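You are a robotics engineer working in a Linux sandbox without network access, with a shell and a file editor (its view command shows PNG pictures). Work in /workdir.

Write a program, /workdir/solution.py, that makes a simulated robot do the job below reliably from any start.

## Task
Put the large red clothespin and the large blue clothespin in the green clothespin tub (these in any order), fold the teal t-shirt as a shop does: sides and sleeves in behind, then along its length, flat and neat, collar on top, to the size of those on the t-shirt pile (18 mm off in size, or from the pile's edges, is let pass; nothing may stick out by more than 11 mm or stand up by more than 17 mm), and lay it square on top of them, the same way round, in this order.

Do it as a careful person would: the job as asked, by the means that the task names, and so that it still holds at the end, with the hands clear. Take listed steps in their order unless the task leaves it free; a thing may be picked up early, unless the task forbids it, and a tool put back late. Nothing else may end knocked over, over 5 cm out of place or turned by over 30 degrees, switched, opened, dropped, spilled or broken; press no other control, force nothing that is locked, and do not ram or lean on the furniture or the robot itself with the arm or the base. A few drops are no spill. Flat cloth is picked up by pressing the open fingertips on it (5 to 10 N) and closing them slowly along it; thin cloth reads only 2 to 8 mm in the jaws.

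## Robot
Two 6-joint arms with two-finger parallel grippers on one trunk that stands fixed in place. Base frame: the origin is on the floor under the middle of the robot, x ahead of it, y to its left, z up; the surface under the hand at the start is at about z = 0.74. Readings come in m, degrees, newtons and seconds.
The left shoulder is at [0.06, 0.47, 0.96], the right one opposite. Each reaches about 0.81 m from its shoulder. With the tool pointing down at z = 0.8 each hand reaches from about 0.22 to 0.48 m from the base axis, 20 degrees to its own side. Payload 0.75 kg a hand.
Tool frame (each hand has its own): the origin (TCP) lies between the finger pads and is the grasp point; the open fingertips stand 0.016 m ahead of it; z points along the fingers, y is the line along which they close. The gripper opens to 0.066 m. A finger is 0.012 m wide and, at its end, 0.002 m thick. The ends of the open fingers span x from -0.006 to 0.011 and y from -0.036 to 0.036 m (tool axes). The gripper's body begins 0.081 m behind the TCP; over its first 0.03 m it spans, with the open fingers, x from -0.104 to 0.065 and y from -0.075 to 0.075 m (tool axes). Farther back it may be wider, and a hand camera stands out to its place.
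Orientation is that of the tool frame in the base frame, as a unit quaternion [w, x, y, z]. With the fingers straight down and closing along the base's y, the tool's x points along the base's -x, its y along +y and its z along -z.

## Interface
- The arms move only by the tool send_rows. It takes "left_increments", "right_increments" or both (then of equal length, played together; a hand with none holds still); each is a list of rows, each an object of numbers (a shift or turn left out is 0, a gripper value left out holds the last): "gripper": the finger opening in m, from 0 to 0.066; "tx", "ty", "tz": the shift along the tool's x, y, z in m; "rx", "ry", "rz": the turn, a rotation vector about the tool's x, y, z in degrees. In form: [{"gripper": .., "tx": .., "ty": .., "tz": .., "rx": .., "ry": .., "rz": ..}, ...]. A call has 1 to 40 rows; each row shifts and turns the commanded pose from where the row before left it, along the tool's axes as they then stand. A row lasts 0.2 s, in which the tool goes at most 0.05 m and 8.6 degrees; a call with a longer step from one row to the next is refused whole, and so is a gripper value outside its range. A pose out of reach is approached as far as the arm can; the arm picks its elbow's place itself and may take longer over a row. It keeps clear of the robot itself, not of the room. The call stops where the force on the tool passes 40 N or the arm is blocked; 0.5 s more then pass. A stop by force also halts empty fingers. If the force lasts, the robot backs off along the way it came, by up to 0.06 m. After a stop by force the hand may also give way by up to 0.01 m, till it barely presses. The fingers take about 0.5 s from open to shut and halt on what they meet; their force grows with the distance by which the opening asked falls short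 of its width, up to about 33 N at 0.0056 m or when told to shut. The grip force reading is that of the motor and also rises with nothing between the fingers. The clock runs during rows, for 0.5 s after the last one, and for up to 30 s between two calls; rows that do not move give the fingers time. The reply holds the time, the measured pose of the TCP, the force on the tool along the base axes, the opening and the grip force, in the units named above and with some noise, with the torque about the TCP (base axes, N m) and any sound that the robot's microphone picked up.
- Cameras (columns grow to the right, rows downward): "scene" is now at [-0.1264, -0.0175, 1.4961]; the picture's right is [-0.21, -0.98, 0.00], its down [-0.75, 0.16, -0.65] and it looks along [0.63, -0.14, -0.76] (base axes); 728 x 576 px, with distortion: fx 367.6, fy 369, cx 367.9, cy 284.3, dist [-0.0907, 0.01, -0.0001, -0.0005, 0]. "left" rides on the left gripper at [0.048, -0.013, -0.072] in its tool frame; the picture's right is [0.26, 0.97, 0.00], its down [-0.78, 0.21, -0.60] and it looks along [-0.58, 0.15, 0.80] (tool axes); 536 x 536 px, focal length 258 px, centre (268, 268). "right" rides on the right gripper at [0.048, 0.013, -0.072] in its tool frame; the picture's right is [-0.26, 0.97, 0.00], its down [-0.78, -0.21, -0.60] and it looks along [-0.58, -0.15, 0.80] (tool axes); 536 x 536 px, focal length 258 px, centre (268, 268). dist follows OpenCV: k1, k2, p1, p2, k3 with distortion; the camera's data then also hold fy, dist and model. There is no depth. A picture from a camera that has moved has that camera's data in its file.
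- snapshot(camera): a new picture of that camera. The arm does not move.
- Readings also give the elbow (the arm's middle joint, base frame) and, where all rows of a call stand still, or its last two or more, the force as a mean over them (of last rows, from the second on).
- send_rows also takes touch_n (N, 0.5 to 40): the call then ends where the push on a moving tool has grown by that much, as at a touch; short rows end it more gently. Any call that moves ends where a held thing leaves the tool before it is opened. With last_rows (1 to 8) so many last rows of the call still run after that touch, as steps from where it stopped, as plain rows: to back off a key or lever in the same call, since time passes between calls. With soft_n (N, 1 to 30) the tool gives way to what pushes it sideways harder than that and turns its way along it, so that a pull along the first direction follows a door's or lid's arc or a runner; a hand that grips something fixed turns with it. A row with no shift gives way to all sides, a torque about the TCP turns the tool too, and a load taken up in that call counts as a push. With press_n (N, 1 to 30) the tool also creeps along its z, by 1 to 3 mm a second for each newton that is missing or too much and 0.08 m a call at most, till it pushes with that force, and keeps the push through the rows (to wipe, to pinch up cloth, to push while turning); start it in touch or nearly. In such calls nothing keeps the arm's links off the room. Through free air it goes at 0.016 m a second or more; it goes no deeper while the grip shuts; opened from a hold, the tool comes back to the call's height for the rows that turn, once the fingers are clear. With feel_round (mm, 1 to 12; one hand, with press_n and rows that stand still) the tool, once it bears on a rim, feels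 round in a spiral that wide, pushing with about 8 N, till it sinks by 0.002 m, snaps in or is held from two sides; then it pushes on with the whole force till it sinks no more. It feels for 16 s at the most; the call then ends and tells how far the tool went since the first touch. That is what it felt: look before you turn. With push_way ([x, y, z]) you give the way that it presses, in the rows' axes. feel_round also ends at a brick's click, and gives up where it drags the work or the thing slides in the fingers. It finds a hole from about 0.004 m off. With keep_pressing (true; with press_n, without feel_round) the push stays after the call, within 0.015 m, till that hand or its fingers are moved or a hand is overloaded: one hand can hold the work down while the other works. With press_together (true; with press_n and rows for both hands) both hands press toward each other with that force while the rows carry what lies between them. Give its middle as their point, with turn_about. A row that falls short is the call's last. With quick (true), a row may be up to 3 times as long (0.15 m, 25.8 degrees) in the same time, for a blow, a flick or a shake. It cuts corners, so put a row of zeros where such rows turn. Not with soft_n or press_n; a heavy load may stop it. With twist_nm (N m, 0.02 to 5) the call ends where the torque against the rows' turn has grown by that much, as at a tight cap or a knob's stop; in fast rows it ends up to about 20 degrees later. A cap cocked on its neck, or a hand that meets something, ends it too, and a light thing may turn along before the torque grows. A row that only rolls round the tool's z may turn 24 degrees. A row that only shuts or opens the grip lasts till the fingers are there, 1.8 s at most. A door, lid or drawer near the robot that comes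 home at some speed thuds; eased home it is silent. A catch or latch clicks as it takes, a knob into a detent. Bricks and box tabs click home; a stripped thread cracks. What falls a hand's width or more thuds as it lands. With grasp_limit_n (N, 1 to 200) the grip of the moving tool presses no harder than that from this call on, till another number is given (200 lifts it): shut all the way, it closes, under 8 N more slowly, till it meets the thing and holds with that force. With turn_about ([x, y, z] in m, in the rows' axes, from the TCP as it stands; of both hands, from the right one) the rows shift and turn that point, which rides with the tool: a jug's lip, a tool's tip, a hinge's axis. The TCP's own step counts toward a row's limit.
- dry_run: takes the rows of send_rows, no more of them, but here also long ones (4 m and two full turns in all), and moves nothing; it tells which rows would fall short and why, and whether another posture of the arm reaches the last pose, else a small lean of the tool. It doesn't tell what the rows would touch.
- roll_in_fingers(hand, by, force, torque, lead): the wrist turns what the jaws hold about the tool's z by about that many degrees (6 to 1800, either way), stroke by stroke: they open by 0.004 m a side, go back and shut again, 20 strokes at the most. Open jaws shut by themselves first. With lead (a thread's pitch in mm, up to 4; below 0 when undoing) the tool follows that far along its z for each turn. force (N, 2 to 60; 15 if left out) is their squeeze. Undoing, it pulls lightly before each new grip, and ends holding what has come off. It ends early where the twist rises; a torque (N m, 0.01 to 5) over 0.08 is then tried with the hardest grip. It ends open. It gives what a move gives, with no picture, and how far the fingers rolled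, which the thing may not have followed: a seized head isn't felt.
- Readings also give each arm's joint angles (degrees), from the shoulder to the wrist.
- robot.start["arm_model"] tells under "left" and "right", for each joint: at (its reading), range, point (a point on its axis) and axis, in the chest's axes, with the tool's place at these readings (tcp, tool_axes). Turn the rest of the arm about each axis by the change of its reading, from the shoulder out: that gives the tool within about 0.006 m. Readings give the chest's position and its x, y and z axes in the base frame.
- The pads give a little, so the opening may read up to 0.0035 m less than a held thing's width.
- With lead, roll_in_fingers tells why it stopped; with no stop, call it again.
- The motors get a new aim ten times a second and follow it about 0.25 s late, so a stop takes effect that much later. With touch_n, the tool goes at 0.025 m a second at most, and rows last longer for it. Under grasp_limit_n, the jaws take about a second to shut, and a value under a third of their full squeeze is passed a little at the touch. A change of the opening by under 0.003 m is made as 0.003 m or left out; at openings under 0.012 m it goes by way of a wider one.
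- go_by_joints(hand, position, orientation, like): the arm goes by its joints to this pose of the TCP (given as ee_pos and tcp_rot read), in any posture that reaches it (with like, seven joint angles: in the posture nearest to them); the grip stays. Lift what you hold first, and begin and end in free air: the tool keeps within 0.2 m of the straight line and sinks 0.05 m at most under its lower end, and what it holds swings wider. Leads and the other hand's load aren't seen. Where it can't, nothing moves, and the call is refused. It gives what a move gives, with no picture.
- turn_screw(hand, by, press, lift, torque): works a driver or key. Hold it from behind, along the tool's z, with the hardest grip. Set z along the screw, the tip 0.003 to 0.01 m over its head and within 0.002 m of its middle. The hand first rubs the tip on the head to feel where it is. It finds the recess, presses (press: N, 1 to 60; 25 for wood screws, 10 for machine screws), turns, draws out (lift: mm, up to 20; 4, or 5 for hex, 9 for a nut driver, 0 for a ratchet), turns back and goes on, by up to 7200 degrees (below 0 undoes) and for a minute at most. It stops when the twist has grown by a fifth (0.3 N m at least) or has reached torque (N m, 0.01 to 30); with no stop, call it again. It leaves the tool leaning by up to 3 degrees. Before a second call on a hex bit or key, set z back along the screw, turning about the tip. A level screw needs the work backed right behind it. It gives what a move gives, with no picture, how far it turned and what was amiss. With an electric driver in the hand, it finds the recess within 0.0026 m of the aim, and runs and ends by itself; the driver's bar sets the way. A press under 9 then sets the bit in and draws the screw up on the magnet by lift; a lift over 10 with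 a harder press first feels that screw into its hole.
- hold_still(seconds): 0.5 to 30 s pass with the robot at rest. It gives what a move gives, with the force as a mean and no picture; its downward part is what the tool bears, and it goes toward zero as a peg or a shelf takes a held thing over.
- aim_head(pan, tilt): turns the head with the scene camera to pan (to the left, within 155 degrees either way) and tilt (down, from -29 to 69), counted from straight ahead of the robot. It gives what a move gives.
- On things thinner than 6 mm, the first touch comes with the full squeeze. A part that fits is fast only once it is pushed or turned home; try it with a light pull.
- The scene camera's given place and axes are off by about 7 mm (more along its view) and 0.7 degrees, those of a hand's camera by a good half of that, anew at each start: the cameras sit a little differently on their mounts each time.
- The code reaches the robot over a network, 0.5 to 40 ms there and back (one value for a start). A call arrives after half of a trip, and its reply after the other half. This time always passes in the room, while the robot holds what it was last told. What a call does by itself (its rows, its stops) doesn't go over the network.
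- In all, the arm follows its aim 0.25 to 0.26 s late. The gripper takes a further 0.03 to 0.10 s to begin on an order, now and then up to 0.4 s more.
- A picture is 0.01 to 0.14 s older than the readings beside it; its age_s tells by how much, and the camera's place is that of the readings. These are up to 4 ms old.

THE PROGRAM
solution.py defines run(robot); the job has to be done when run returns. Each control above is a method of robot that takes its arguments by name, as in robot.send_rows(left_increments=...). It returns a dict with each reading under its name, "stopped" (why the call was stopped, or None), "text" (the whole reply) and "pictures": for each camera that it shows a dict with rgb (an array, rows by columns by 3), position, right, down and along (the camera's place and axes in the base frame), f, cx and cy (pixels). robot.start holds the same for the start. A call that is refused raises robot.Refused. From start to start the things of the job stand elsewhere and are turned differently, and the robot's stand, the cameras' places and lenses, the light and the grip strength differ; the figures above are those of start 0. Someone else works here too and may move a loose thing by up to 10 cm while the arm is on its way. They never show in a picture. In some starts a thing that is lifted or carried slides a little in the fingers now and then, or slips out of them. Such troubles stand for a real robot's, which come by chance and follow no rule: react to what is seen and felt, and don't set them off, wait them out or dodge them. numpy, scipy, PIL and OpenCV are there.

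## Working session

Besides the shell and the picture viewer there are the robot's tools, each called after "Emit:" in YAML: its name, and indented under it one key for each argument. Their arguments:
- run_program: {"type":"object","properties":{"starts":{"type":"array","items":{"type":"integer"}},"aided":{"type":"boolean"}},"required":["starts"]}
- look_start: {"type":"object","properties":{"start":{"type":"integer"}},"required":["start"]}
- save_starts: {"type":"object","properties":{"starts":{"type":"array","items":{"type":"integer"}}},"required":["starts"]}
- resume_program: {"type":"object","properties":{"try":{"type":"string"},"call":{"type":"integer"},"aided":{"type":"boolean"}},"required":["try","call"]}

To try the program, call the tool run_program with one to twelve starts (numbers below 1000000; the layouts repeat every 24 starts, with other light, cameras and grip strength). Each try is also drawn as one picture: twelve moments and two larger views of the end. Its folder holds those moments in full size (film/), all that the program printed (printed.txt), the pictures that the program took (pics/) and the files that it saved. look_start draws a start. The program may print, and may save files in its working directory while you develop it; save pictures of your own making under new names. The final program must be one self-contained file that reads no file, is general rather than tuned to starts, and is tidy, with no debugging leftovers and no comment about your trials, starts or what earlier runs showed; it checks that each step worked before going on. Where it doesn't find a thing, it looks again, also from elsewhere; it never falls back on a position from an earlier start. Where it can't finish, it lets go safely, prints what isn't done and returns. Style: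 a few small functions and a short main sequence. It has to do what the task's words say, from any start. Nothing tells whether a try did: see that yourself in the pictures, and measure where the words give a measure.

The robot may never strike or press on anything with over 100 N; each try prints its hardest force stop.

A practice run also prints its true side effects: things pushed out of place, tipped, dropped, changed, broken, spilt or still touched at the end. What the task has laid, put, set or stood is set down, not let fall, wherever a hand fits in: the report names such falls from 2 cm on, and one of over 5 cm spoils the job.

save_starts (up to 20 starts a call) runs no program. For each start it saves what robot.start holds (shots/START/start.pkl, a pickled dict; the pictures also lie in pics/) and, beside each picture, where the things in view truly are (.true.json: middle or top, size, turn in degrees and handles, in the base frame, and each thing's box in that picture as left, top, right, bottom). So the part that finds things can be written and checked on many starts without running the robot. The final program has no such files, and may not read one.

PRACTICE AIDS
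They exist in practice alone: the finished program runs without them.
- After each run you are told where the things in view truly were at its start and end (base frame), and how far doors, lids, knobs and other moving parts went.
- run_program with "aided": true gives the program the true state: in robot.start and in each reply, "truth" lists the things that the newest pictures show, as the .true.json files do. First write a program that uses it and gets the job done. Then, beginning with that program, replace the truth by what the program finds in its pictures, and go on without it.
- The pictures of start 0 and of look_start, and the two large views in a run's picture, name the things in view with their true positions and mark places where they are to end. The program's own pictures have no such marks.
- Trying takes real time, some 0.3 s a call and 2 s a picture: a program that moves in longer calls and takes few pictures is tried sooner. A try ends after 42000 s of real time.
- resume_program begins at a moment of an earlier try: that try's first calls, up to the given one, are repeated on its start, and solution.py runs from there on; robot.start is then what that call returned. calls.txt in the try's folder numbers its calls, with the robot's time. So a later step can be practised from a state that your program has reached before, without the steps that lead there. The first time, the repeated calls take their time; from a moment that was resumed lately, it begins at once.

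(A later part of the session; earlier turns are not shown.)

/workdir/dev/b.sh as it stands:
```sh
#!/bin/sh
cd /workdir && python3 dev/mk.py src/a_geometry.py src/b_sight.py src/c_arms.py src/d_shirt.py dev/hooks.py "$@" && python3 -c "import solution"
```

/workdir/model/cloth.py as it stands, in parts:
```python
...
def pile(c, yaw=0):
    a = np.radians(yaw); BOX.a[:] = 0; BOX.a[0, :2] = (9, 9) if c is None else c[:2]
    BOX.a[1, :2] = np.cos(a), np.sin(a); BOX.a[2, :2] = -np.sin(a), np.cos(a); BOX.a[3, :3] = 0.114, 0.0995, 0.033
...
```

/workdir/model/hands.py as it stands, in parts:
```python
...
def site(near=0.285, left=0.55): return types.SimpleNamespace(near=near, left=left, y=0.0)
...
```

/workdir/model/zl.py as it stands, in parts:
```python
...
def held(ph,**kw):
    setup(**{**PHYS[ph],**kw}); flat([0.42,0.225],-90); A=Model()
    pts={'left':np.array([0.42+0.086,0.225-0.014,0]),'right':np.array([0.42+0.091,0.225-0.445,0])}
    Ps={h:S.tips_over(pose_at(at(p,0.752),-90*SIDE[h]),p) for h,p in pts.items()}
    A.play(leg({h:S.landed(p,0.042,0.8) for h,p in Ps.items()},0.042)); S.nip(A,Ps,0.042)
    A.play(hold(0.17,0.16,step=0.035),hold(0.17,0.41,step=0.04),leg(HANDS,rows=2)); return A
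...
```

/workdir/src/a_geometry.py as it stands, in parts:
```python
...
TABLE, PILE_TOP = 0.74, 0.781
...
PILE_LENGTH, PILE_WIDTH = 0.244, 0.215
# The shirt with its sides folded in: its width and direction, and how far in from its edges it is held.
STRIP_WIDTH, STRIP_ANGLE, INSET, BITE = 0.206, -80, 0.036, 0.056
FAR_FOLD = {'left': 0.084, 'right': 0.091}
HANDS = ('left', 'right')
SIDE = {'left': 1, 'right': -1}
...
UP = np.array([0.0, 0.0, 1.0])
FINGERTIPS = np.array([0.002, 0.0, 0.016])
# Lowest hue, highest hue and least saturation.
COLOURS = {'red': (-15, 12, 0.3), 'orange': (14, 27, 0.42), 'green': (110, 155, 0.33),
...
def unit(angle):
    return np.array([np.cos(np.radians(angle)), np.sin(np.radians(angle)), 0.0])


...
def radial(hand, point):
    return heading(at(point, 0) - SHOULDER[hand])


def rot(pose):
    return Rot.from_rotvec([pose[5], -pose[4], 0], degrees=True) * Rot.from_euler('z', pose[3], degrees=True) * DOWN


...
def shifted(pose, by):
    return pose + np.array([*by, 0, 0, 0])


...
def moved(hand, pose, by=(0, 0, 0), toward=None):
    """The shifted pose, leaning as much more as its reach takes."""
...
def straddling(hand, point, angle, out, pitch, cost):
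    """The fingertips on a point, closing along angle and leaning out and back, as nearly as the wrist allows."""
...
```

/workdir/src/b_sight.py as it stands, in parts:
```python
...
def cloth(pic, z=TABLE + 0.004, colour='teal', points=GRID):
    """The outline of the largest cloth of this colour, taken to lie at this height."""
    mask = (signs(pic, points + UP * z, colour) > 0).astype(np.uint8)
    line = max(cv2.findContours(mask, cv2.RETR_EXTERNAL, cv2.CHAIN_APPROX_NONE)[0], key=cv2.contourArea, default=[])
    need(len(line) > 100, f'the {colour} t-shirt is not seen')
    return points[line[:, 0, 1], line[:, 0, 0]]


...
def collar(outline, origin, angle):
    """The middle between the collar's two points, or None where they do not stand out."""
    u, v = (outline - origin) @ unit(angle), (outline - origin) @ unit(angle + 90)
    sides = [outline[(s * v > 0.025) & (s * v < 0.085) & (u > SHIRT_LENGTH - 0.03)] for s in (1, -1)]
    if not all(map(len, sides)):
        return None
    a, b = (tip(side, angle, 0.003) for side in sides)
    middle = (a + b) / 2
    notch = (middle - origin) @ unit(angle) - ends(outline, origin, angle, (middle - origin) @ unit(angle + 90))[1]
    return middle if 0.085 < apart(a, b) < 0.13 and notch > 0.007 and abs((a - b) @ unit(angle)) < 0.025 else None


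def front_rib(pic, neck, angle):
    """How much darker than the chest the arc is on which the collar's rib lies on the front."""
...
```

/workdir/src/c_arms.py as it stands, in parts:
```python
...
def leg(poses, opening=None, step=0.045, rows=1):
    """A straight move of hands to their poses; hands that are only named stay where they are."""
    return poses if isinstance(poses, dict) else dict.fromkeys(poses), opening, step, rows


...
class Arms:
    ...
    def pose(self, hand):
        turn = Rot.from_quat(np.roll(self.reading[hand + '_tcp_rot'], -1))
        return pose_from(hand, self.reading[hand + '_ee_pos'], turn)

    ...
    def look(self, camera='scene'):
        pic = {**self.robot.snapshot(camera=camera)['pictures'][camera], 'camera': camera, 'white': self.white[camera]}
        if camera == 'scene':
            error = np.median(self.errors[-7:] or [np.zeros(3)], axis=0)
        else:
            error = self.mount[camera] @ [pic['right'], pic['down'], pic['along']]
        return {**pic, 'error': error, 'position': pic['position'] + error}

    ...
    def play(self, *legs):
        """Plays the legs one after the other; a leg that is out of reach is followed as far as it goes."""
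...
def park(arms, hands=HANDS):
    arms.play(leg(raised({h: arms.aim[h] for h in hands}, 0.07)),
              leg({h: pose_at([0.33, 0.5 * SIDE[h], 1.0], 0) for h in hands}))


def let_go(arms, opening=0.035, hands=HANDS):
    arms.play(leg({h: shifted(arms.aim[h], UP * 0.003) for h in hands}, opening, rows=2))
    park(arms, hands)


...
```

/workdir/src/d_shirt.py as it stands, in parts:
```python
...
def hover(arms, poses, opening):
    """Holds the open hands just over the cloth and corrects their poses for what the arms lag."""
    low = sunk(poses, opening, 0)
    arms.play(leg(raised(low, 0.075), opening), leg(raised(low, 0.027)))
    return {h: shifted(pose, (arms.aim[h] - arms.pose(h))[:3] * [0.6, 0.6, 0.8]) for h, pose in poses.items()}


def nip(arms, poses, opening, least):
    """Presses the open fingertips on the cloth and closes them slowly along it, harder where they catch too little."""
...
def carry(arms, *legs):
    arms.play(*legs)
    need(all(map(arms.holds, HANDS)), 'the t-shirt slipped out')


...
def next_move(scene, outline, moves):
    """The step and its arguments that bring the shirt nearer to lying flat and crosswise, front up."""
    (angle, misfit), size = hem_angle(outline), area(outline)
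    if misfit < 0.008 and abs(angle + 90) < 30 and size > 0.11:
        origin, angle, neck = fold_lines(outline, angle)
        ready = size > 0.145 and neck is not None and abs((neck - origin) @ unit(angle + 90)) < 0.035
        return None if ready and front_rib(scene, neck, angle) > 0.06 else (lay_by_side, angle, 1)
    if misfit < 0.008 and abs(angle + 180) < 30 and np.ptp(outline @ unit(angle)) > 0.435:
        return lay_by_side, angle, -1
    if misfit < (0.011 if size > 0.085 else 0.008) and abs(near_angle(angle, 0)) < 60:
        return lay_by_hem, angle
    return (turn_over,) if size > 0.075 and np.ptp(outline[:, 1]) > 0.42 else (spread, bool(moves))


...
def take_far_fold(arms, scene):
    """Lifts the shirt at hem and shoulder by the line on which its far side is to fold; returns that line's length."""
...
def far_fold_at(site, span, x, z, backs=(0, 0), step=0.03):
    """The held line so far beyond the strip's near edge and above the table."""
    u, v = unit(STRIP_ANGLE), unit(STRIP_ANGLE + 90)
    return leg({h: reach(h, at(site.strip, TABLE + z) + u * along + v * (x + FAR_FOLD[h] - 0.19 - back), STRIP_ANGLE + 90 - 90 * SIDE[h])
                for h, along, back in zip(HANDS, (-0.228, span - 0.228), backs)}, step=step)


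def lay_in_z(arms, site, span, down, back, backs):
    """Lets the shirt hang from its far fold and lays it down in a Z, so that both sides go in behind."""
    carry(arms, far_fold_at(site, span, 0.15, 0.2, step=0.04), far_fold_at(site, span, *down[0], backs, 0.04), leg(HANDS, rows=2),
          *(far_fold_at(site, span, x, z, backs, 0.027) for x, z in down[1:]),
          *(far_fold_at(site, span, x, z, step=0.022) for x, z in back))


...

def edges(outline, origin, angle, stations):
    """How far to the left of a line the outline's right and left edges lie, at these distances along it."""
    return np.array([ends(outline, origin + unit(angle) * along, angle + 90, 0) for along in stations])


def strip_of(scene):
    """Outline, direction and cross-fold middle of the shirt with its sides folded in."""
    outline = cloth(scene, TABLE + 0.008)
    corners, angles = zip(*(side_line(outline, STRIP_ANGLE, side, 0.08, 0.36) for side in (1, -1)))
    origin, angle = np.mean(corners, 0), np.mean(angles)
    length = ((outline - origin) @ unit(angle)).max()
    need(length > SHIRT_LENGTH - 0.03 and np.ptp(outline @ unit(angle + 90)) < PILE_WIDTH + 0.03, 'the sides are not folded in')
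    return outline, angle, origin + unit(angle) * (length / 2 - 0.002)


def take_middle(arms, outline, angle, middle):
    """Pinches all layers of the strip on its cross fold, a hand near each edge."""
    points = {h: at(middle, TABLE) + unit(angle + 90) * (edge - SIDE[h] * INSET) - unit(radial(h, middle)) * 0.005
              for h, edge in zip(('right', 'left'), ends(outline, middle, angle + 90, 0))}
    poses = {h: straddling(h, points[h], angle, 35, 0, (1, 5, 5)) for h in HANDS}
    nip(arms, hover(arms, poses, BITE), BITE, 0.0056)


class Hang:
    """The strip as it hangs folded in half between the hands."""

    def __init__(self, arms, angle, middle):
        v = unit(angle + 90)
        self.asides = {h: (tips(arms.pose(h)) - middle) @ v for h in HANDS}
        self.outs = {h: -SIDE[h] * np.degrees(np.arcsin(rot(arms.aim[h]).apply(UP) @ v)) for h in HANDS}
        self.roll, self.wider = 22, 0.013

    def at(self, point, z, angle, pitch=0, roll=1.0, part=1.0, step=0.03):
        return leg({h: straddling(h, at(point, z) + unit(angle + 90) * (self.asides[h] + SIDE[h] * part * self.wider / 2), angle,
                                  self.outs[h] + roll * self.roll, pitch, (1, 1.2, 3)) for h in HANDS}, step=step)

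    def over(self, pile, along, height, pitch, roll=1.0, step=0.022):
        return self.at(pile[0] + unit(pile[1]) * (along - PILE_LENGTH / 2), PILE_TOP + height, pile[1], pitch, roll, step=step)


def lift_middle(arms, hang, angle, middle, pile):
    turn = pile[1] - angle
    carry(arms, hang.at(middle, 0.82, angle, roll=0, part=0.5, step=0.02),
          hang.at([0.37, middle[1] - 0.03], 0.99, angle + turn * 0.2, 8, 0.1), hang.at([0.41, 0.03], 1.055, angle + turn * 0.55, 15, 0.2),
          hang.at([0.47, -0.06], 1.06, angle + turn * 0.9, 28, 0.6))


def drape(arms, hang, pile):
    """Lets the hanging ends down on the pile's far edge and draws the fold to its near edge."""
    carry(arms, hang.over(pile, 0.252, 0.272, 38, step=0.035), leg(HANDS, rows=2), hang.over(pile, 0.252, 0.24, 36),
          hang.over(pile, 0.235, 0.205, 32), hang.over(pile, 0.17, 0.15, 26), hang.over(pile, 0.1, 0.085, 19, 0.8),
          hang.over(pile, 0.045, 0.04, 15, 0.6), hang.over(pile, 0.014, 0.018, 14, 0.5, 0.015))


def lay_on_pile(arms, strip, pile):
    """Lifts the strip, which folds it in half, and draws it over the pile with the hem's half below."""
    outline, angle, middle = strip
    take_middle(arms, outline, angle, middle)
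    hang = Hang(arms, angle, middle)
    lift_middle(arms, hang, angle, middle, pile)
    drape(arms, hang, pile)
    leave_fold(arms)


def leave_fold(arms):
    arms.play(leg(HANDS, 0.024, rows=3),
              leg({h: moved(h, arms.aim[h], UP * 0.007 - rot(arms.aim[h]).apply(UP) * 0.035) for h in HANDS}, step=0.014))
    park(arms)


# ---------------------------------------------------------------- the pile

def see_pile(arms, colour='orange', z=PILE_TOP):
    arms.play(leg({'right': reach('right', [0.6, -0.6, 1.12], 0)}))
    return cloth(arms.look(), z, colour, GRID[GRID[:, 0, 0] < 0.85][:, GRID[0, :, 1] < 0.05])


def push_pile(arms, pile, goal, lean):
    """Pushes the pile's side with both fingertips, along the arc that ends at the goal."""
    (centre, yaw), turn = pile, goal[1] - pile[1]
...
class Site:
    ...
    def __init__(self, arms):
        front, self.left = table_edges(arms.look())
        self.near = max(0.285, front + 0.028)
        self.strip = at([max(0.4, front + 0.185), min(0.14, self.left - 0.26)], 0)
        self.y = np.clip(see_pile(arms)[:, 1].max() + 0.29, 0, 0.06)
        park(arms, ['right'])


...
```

View /tmp/m1.png

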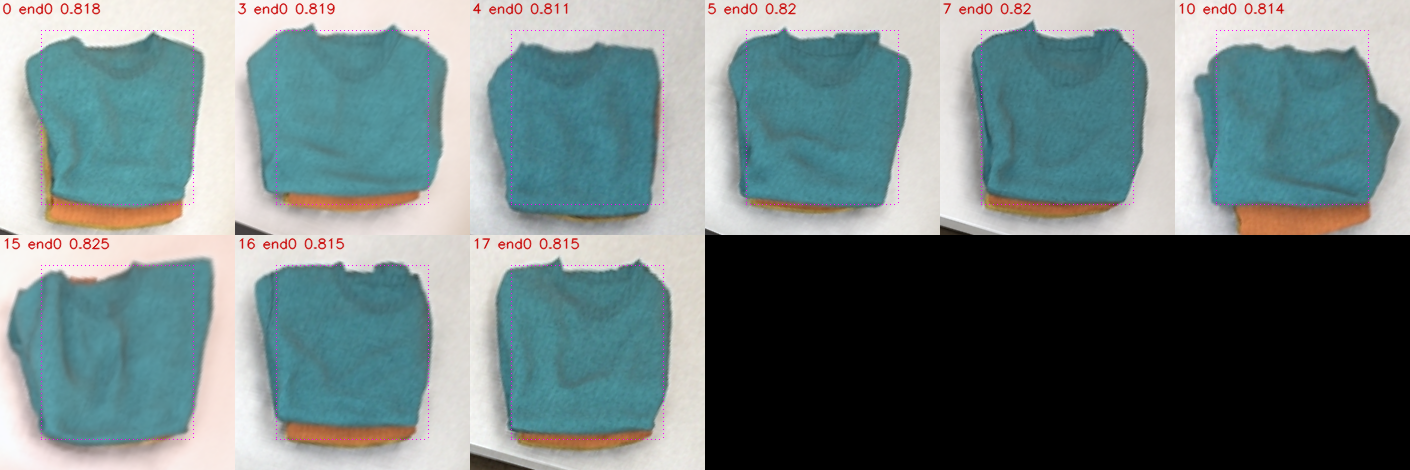

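View /tmp/m2.png

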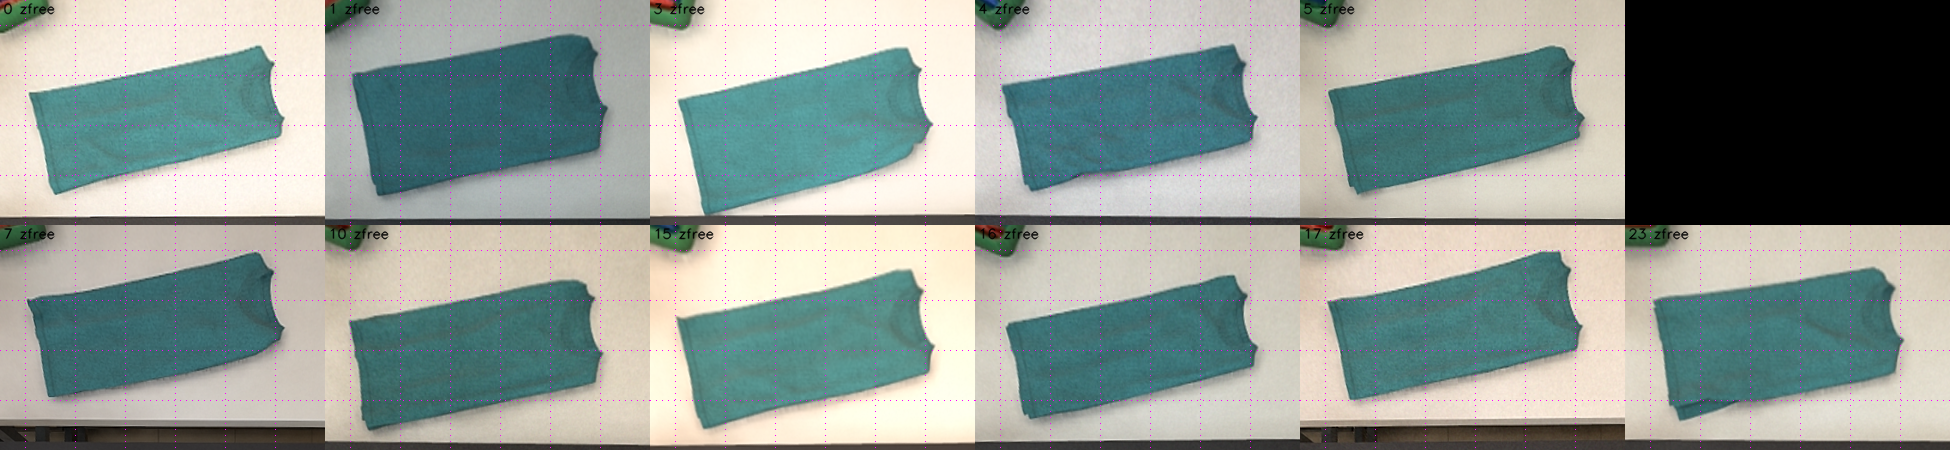

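```bash
cd /workdir && cp -r src src_024 && python3 - <<'E'
import re
def sub(f,a,b):
    s=open(f).read(); assert s.count(a)==1,(f,a,s.count(a)); open(f,'w').write(s.replace(a,b))
A,B,C,D=('src/a_geometry.py','src/b_sight.py','src/c_arms.py','src/d_shirt.py')
sub(A,"""# The shirt with its sides folded in: its width and direction, and how far in from its edges it is held.
STRIP_WIDTH, STRIP_ANGLE, INSET, BITE = 0.206, -80, 0.036, 0.056
FAR_FOLD = {'left': 0.084, 'right': 0.091}
""","""# The shirt with its sides folded in: its width and direction, and how far apart and open the hands take it.
STRIP_WIDTH, STRIP_ANGLE, GRIP_SPAN, BITE = 0.19, -80, 0.086, 0.06
FAR_FOLD = {'left': 0.087, 'right': 0.094}
""")
sub(A,"FINGERTIPS = np.array([0.002, 0.0, 0.016])\n","FINGERTIPS, GRIPPER_CORNER = np.array([0.002, 0.0, 0.016]), np.array([-0.104, 0.0, -0.081])\n")
sub(B,"notch > 0.007","notch > 0.005")
sub(D,"if misfit < 0.008 and abs(angle + 90) < 30 and size > 0.11:","if misfit < 0.0105 and abs(angle + 90) < 30 and size > 0.11:")
sub(D,"ready = size > 0.145 and","ready = size > 0.14 and misfit < 0.008 and")
sub(D,"front_rib(scene, neck, angle) > 0.06","front_rib(scene, neck, angle) > 0.052")
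s=open(D).read()
i=s.index('def lay_in_z'); j=s.index('def edges')
s=s[:i]+'''def lay_in_z(arms, site, span, wider):
    """Lets the shirt hang from its far fold and lays it down in a Z, so that both sides go in behind."""
    def hold(x, z, step, more=wider, backs=(0, 0.016)):
        return far_fold_at(site, span, x + more, z + more, backs, step)

    carry(arms, far_fold_at(site, span, 0.15, 0.2, step=0.04), hold(0.205, 0.413, 0.04, 0), leg(HANDS, rows=2),
          hold(0.115, 0.358, 0.027, 0), hold(0.035, 0.278, 0.027, 0), hold(-0.05, 0.198, 0.027), hold(-0.035, 0.168, 0.027),
          hold(0.074, 0.116, 0.022, backs=(0, 0)), hold(0.13, 0.066, 0.022, backs=(0, 0)),
          far_fold_at(site, span, 0.19 + 2 * wider, 0.028, step=0.022))


def fold_sides(arms, site, scene):
    span, wider = take_far_fold(arms, scene), STRIP_WIDTH - 0.193
    for _ in range(4):
        lay_in_z(arms, site, span, wider)
        lack = STRIP_WIDTH - np.diff(edges(cloth(arms.look(), TABLE + 0.008), site.strip, STRIP_ANGLE, (-0.04, 0.04))).mean()
        if abs(lack) < 0.005:
            break
        wider += np.clip(0.8 * lack, -0.015, 0.015)
    let_go(arms, 0.022)


'''+s[j:]
s=s.replace("(length / 2 - 0.002)","(length / 2 + 0.006)")
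i=s.index('def take_middle'); j=s.index('class Hang')
s=s[:i]+'''def take_middle(arms, angle, middle):
    """Pinches all layers of the strip on its cross fold, the hands leaning apart to come close together."""
    v = unit(angle + 90)
    for span in np.arange(GRIP_SPAN, 0.14, 0.004):
        poses = {h: straddling(h, at(middle, TABLE) + v * s * span / 2 - unit(radial(h, middle)) * 0.005, angle, 38, 0, (1, 5, 5))
                 for h, s in SIDE.items()}
        if sum(SIDE[h] * (pose[:3] + rot(pose).apply(GRIPPER_CORNER)) for h, pose in poses.items()) @ v > 0.008:
            break
    nip(arms, hover(arms, poses, BITE), BITE, 0.0056)


'''+s[j:]
s=s.replace("""    return outline, angle, origin + unit(angle) * (length / 2 + 0.006)""","""    middle = origin + unit(angle) * (length / 2 + 0.006)
    return outline, angle, middle + unit(angle + 90) * (edges(outline, middle, angle, (-0.04, 0.04)).mean() - 0.002)""")
i=s.index('def drape'); j=s.index('# ---------------------------------------------------------------- the pile')
s=s[:i]+'''def drape(arms, hang, pile):
    """Lets the hanging ends down on the pile's far edge and draws the fold nearly to its near edge."""
    carry(arms, hang.over(pile, 0.252, 0.272, 38, step=0.035), leg(HANDS, rows=2), hang.over(pile, 0.252, 0.24, 36),
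          hang.over(pile, 0.235, 0.205, 32), hang.over(pile, 0.17, 0.15, 26), hang.over(pile, 0.1, 0.088, 19, 0.8),
          hang.over(pile, 0.05, 0.046, 15, 0.6), hang.over(pile, 0.026, 0.032, 14, 0.5, 0.015))


def lay_on_pile(arms, strip, pile):
    """Lifts the strip, which folds it in half, and draws it over the pile with the hem's half below."""
    _, angle, middle = strip
    take_middle(arms, angle, middle)
    hang, aim = Hang(arms, angle, middle), pile
    lift_middle(arms, hang, angle, middle, pile)
    for tries_left in (2, 1, 0):
        drape(arms, hang, aim)
        aside = edges(cloth(arms.look(), PILE_TOP + 0.018), *pile, (0.06, 0.085)).mean()
        if abs(aside) < 0.008 or not tries_left:
            break
        aim = aim[0] - unit(pile[1] + 90) * np.clip(0.7 * aside, -0.015, 0.015), pile[1]
        carry(arms, hang.over(aim, 0.11, 0.15, 20, 0.8, 0.04))
    poses = hang.over(aim, 0.02, 0.02, 14, 0.5)[0]
    arms.play(leg({h: shifted(pose, at(arms.aim[h] - arms.pose(h), 0) * 0.8) for h, pose in poses.items()}, step=0.01))
    leave_fold(arms)


def leave_fold(arms):
    arms.play(leg(HANDS, 0.03, rows=3),
              leg({h: moved(h, arms.aim[h], UP * 0.007 - rot(arms.aim[h]).apply(UP) * 0.035) for h in HANDS}, step=0.014))
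    park(arms)


'''+s[j:]
s=s.replace("max(0.4, front + 0.185)","max(0.405, front + 0.165)")
open(D,'w').write(s)
E
grep -n "PACKET" runs/024_start*/log.txt | grep -E "m22_13 |end0" | cut -c1-200; for s in 0 3 4 5 7 10 15 16 17; do grep -A6 '>> take_middle' runs/024_start$s/log.txt | grep -v '!!' | cut -c1-150 | tail -n +2; grep HANG runs/024_start$s/log.txt; done
```

```text
runs/024_start0/log.txt:208:PACKET m22_13 R [ -90  -99 -106 -115 -117] L [ 41  34  37 103 109] near [  18   22 -108 -108 -106] far [112 122  99 114 107]
runs/024_start0/log.txt:244:PACKET end0 R [ -92 -104 -110 -117 -117] L [ 90  94 108 124 121] near [-109 -116 -122 -119 -114] far [105 107  95 115 106]
runs/024_start10/log.txt:213:PACKET m22_13 R [ -99 -128 -140 -136 -106] L [ 84  13  98 123 111] near [-100 -107 -115 -118 -117] far [123 122 107  87  96]
runs/024_start10/log.txt:249:PACKET end0 R [-117 -130 -145 -109  -92] L [114 119 124 134 109] near [-122 -119 -121 -121 -119] far [97 98 95 90 93]
runs/024_start15/log.txt:208:PACKET m22_13 R [ -97 -106 -113 -117 -120] L [ 52  59  64 114 118] near [  16 -110 -111 -103  -99] far [114  95  98 116 119]
runs/024_start15/log.txt:244:PACKET end0 R [ -97 -109 -117 -127 -128] L [108 123 142 147 135] near [-122 -127 -126 -116 -112] far [108  92 102 120 123]
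runs/024_start16/log.txt:207:PACKET m22_13 R [ -83 -101 -108 -110 -100] L [ 34  63  73 130 123] near [ 11 -82 -85 -88 -86] far [121 123 121 129 118]
runs/024_start16/log.txt:243:PACKET end0 R [ -90 -101 -107 -105  -98] L [ 97 113 121 130 134] near [ -95  -98 -101 -100 -101] far [118 120 111 123 116]
runs/024_start17/log.txt:201:PACKET m22_13 R [ -79 -107 -110 -117 -120] L [ 24 -55  48 129 122] near [  41  -92  -97 -100  -98] far [118 117 110 120 128]
runs/024_start17/log.txt:237:PACKET end0 R [ -91 -110 -112 -114 -111] L [110 117 123 124 124] near [-110 -111 -112 -108 -107] far [119 121 112 120 121]
runs/024_start3/log.txt:210:PACKET m22_13 R [ -74 -119 -121 -133 -138] L [ 70 -15  83 132 131] near [-29 -94 -96 -95 -91] far [119 119 111 128 122]
runs/024_start3/log.txt:246:PACKET end0 R [-105 -122 -118 -125 -124] L [122 127 134 143 142] near [-103 -105 -107 -104 -101] far [120 123 114 125 112]
runs/024_start4/log.txt:203:PACKET m22_13 R [-84 -91 -98 -91 -57] L [ 56  56 123 129 122] near [  10 -119 -124 -124 -113] far [100  82  83  80  76]
runs/024_start4/log.txt:239:PACKET end0 R [-89 -95 -93 -99 -93] L [113 121 133 137 112] near [-133 -133 -136 -135 -132] far [100  95  94  97  94]
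runs/024_start5/log.txt:202:PACKET m22_13 R [ -90 -100 -112 -120 -122] L [ 33 -51  59 124 121] near [  36  -93 -100 -107 -106] far [111 116 105 103 109]
runs/024_start5/log.txt:238:PACKET end0 R [ -89 -100 -113 -120 -115] L [116 116 119 130 123] near [-113 -115 -121 -124 -123] far [113 121 111 116 117]
runs/024_start7/log.txt:223:PACKET m22_13 R [ -96 -100 -110 -122 -119] L [ 40 -72  35 120 119] near [  31   36 -106 -106 -103] far [119 119  98 107 115]
runs/024_start7/log.txt:259:PACKET end0 R [-100 -117 -118 -122 -116] L [ 99 104 109 116 117] near [-108 -112 -117 -118 -117] far [115 122 109 120 121]
#102 t=208.1 r=1469 l [0.479 0.148 0.79 ] [-167  -25   -6] err=[6 0 4] F=[2.3, -1.1, 2.7] w=0.0504
#102 t=208.1 r=1469 r [0.344 0.111 0.786] [13 39  8] err=[-3 -2  0] F=[-4.8, -15.1, 3.4] w=0.0508
#103 t=210.5 r=1503 l [0.48  0.144 0.765] [-168  -24   -8] err=[10 -5 20] F=[9.2, -4.3, 16.3] w=0.0076
#103 t=210.5 r=1503 r [0.349 0.12  0.759] [13 41 10] err=[ 0  6 11] F=[0.1, 0.6, 6.7] w=0.007
HANG {'asides': {'left': 0.06, 'right': -0.058}, 'outs': {'left': 26.0, 'right': 41.0}, 'roll': 22, 'wider': 0.013} du [np.float64(0.003), np.float64(
#104 t=215.6 r=1574 l [0.452 0.014 1.075] [-88  31 -35] err=[3 2 3] F=[0.9, -1.4, 3.1] w=0.007
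HANG {'asides': {'left': 0.06, 'right': -0.058}, 'outs': {'left': 26.0, 'right': 41.0}, 'roll': 22, 'wider': 0.013} du [np.float64(0.003), np.float64(-0.003)]
#103 t=212.0 r=1422 l [0.461 0.161 0.783] [-165  -32   -8] err=[-2  7 -3] F=[-6.2, 4.1, 3.0] w=0.0504
#103 t=212.0 r=1422 r [0.317 0.109 0.79 ] [13 34  8] err=[4 0 4] F=[-1.5, -5.1, 2.7] w=0.051
#104 t=214.0 r=1442 l [0.465 0.153 0.758] [-165  -31   -9] err=[0 3 8] F=[-4.0, 2.2, 12.7] w=0.0069
#104 t=214.0 r=1442 r [0.32  0.118 0.764] [13 36 10] err=[ 9  9 20] F=[-1.2, -4.0, 10.0] w=0.0057
HANG {'asides': {'left': 0.069, 'right': -0.066}, 'outs': {'left': 32.0, 'right': 35.0}, 'roll': 22, 'wider': 0.013} du [np.float64(-0.003), np.float6
#105 t=218.9 r=1511 l [0.446 0.022 1.06 ] [-91  29 -40] err=[ -2  -1 -12] F=[6.0, -6.3, 3.6] w=0.0062
HANG {'asides': {'left': 0.069, 'right': -0.066}, 'outs': {'left': 32.0, 'right': 35.0}, 'roll': 22, 'wider': 0.013} du [np.float64(-0.003), np.float64(-0.004)]
#100 t=200.7 r=1346 l [0.489 0.151 0.792] [-169  -19   -4] err=[5 0 6] F=[2.0, -0.9, 1.6] w=0.0603
#100 t=200.7 r=1346 r [0.345 0.116 0.788] [ 9 37  8] err=[ 4 -1  0] F=[-2.2, -7.8, 3.3] w=0.06
#101 t=202.8 r=1371 l [0.491 0.146 0.765] [-170  -18   -5] err=[10 -6 24] F=[-6.0, 4.2, 17.3] w=0.0066
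#101 t=202.8 r=1371 r [0.347 0.12  0.756] [ 9 38  9] err=[8 3 9] F=[1.6, 3.7, 5.7] w=0.0058
HANG {'asides': {'left': 0.069, 'right': -0.065}, 'outs': {'left': 20.0, 'right': 38.0}, 'roll': 22, 'wider': 0.013} du [np.float64(0.003), np.float64
#102 t=208.0 r=1449 l [0.453 0.022 1.069] [-92  28 -31] err=[ 0  1 -4] F=[5.7, -5.4, 2.1] w=0.0062
HANG {'asides': {'left': 0.069, 'right': -0.065}, 'outs': {'left': 20.0, 'right': 38.0}, 'roll': 22, 'wider': 0.013} du [np.float64(0.003), np.float64(0.002)]
#99 t=201.0 r=1276 l [0.491 0.152 0.792] [-167  -19   -4] err=[5 2 6] F=[2.0, -0.5, 3.2] w=0.0601
#99 t=201.0 r=1276 r [0.333 0.109 0.789] [12 34  7] err=[2 0 3] F=[-4.5, -12.6, 3.7] w=0.0601
#100 t=203.0 r=1302 l [0.49  0.149 0.757] [-168  -19   -5] err=[ 7  0 15] F=[-3.4, 2.4, 12.9] w=0.0062
#100 t=203.0 r=1302 r [0.336 0.118 0.763] [12 35  9] err=[ 6  8 18] F=[0.7, 0.1, 9.5] w=0.0066
HANG {'asides': {'left': 0.075, 'right': -0.071}, 'outs': {'left': 20.0, 'right': 35.0}, 'roll': 22, 'wider': 0.013} du [np.float64(-0.001), np.float6
#101 t=208.4 r=1384 l [0.444 0.023 1.075] [-88  31 -29] err=[-2 -2  2] F=[1.6, -3.5, 2.9] w=0.0057
HANG {'asides': {'left': 0.075, 'right': -0.071}, 'outs': {'left': 20.0, 'right': 35.0}, 'roll': 22, 'wider': 0.013} du [np.float64(-0.001), np.float64(-0.004)]
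#112 t=231.2 r=1453 l [0.501 0.152 0.787] [-168  -17   -4] err=[2 2 1] F=[-16.1, 9.7, 2.6] w=0.0597
#112 t=231.2 r=1453 r [0.382 0.112 0.788] [16 36 13] err=[ 2 -3  0] F=[-5.1, -15.1, 3.0] w=0.0599
#113 t=233.2 r=1477 l [0.506 0.144 0.76 ] [-168  -16   -5] err=[ 8 -4 15] F=[-5.1, 3.5, 10.7] w=0.0059
#113 t=233.2 r=1477 r [0.386 0.122 0.762] [16 37 14] err=[ 7  4 14] F=[-1.7, -6.0, 8.1] w=0.0076
HANG {'asides': {'left': 0.058, 'right': -0.053}, 'outs': {'left': 17.0, 'right': 37.57}, 'roll': 22, 'wider': 0.013} du [np.float64(0.003), np.float6
#114 t=238.1 r=1548 l [0.453 0.009 1.078] [-92  29 -29] err=[-2 -1  5] F=[1.0, -2.4, 3.0] w=0.0057
HANG {'asides': {'left': 0.058, 'right': -0.053}, 'outs': {'left': 17.0, 'right': 37.57}, 'roll': 22, 'wider': 0.013} du [np.float64(0.003), np.float64(-0.002)]
#103 t=211.4 r=1401 l [0.475 0.172 0.771] [-167  -29   -5] err=[ -1   6 -16] F=[-0.9, 0.7, 3.2] w=0.0503
#103 t=211.4 r=1401 r [0.31  0.115 0.777] [11 33  8] err=[  2  -7 -10] F=[-2.4, -9.4, 2.9] w=0.0507
#104 t=213.4 r=1428 l [0.48  0.159 0.766] [-168  -28   -7] err=[ 4 -3  6] F=[7.8, -5.2, 19.5] w=0.0037
#104 t=213.4 r=1428 r [0.314 0.126 0.761] [11 34 10] err=[ 7 -1  5] F=[1.6, 4.9, 9.5] w=0.0061
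#105 t=214.5 r=1443 l [0.475 0.171 0.771] [-167  -30   -5] err=[ -2   9 -31] F=[14.8, -7.4, -4.4] w=0.0568
#106 t=217.2 r=1483 l [0.482 0.156 0.766] [-168  -28   -8] err=[ 5 -6 12] F=[8.2, -5.8, 23.8] w=0.0082
HANG {'asides': {'left': 0.081, 'right': -0.076}, 'outs': {'left': 29.0, 'right': 35.0}, 'roll': 22, 'wider': 0.013} du [np.float64(0.008), np.float64(0.002)]
#102 t=216.1 r=1440 l [0.471 0.155 0.788] [-167  -28   -6] err=[5 2 2] F=[-5.2, 3.0, 2.8] w=0.0494
#102 t=216.1 r=1440 r [0.339 0.116 0.793] [11 34 10] err=[3 0 5] F=[-2.7, -12.0, 2.2] w=0.0509
#103 t=218.6 r=1469 l [0.474 0.144 0.768] [-168  -27   -8] err=[11 -8 22] F=[9.3, -5.2, 17.5] w=0.008
#103 t=218.6 r=1469 r [0.342 0.122 0.76 ] [11 35 11] err=[ 9  5 16] F=[-1.1, -8.2, 9.5] w=0.0072
HANG {'asides': {'left': 0.064, 'right': -0.056}, 'outs': {'left': 29.0, 'right': 35.0}, 'roll': 22, 'wider': 0.013} du [np.float64(0.007), np.float64
#104 t=223.3 r=1536 l [0.461 0.018 1.061] [-95  26 -40] err=[  6  -1 -10] F=[7.4, -7.2, 2.0] w=0.0042
HANG {'asides': {'left': 0.064, 'right': -0.056}, 'outs': {'left': 29.0, 'right': 35.0}, 'roll': 22, 'wider': 0.013} du [np.float64(0.007), np.float64(-0.0)]
#101 t=209.0 r=1321 l [0.467 0.15  0.792] [-167  -28   -7] err=[ 2 -1  5] F=[-3.6, 1.1, 1.4] w=0.0597
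#101 t=209.0 r=1321 r [0.337 0.112 0.788] [13 34  7] err=[ 0 -2  2] F=[-4.7, -16.1, 3.1] w=0.06
#102 t=211.2 r=1348 l [0.467 0.147 0.755] [-166  -28   -8] err=[ 4 -5 12] F=[-5.5, 3.8, 11.3] w=0.0067
#102 t=211.2 r=1348 r [0.342 0.122 0.766] [13 36  9] err=[ 6  7 20] F=[0.6, -0.7, 8.6] w=0.007
HANG {'asides': {'left': 0.057, 'right': -0.057}, 'outs': {'left': 29.0, 'right': 35.0}, 'roll': 22, 'wider': 0.013} du [np.float64(0.0), np.float64(-
#103 t=215.9 r=1414 l [0.456 0.008 1.068] [-96  26 -41] err=[-1 -4 -4] F=[6.6, -6.5, 2.8] w=0.0061
HANG {'asides': {'left': 0.057, 'right': -0.057}, 'outs': {'left': 29.0, 'right': 35.0}, 'roll': 22, 'wider': 0.013} du [np.float64(0.0), np.float64(-0.003)]
#98 t=212.1 r=1244 l [0.516 0.162 0.786] [-167  -14   -3] err=[3 6 1] F=[-14.1, 9.8, 2.6] w=0.0601
#98 t=212.1 r=1244 r [0.367 0.117 0.793] [11 40 12] err=[2 3 5] F=[-3.2, -10.1, 3.4] w=0.0601
#99 t=214.2 r=1269 l [0.521 0.151 0.761] [-167  -12   -4] err=[ 9 -1 15] F=[-7.4, 4.8, 11.7] w=0.0062
#99 t=214.2 r=1269 r [0.37  0.121 0.761] [11 41 13] err=[ 6  9 18] F=[-4.4, -10.9, 8.6] w=0.0059
HANG {'asides': {'left': 0.074, 'right': -0.069}, 'outs': {'left': 14.0, 'right': 41.0}, 'roll': 22, 'wider': 0.013} du [np.float64(0.002), np.float64
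#100 t=219.2 r=1346 l [0.448 0.021 1.075] [-92  28 -26] err=[-6 -4  1] F=[-0.4, -1.9, 1.7] w=0.0062
HANG {'asides': {'left': 0.074, 'right': -0.069}, 'outs': {'left': 14.0, 'right': 41.0}, 'roll': 22, 'wider': 0.013} du [np.float64(0.002), np.float64(-0.002)]
```

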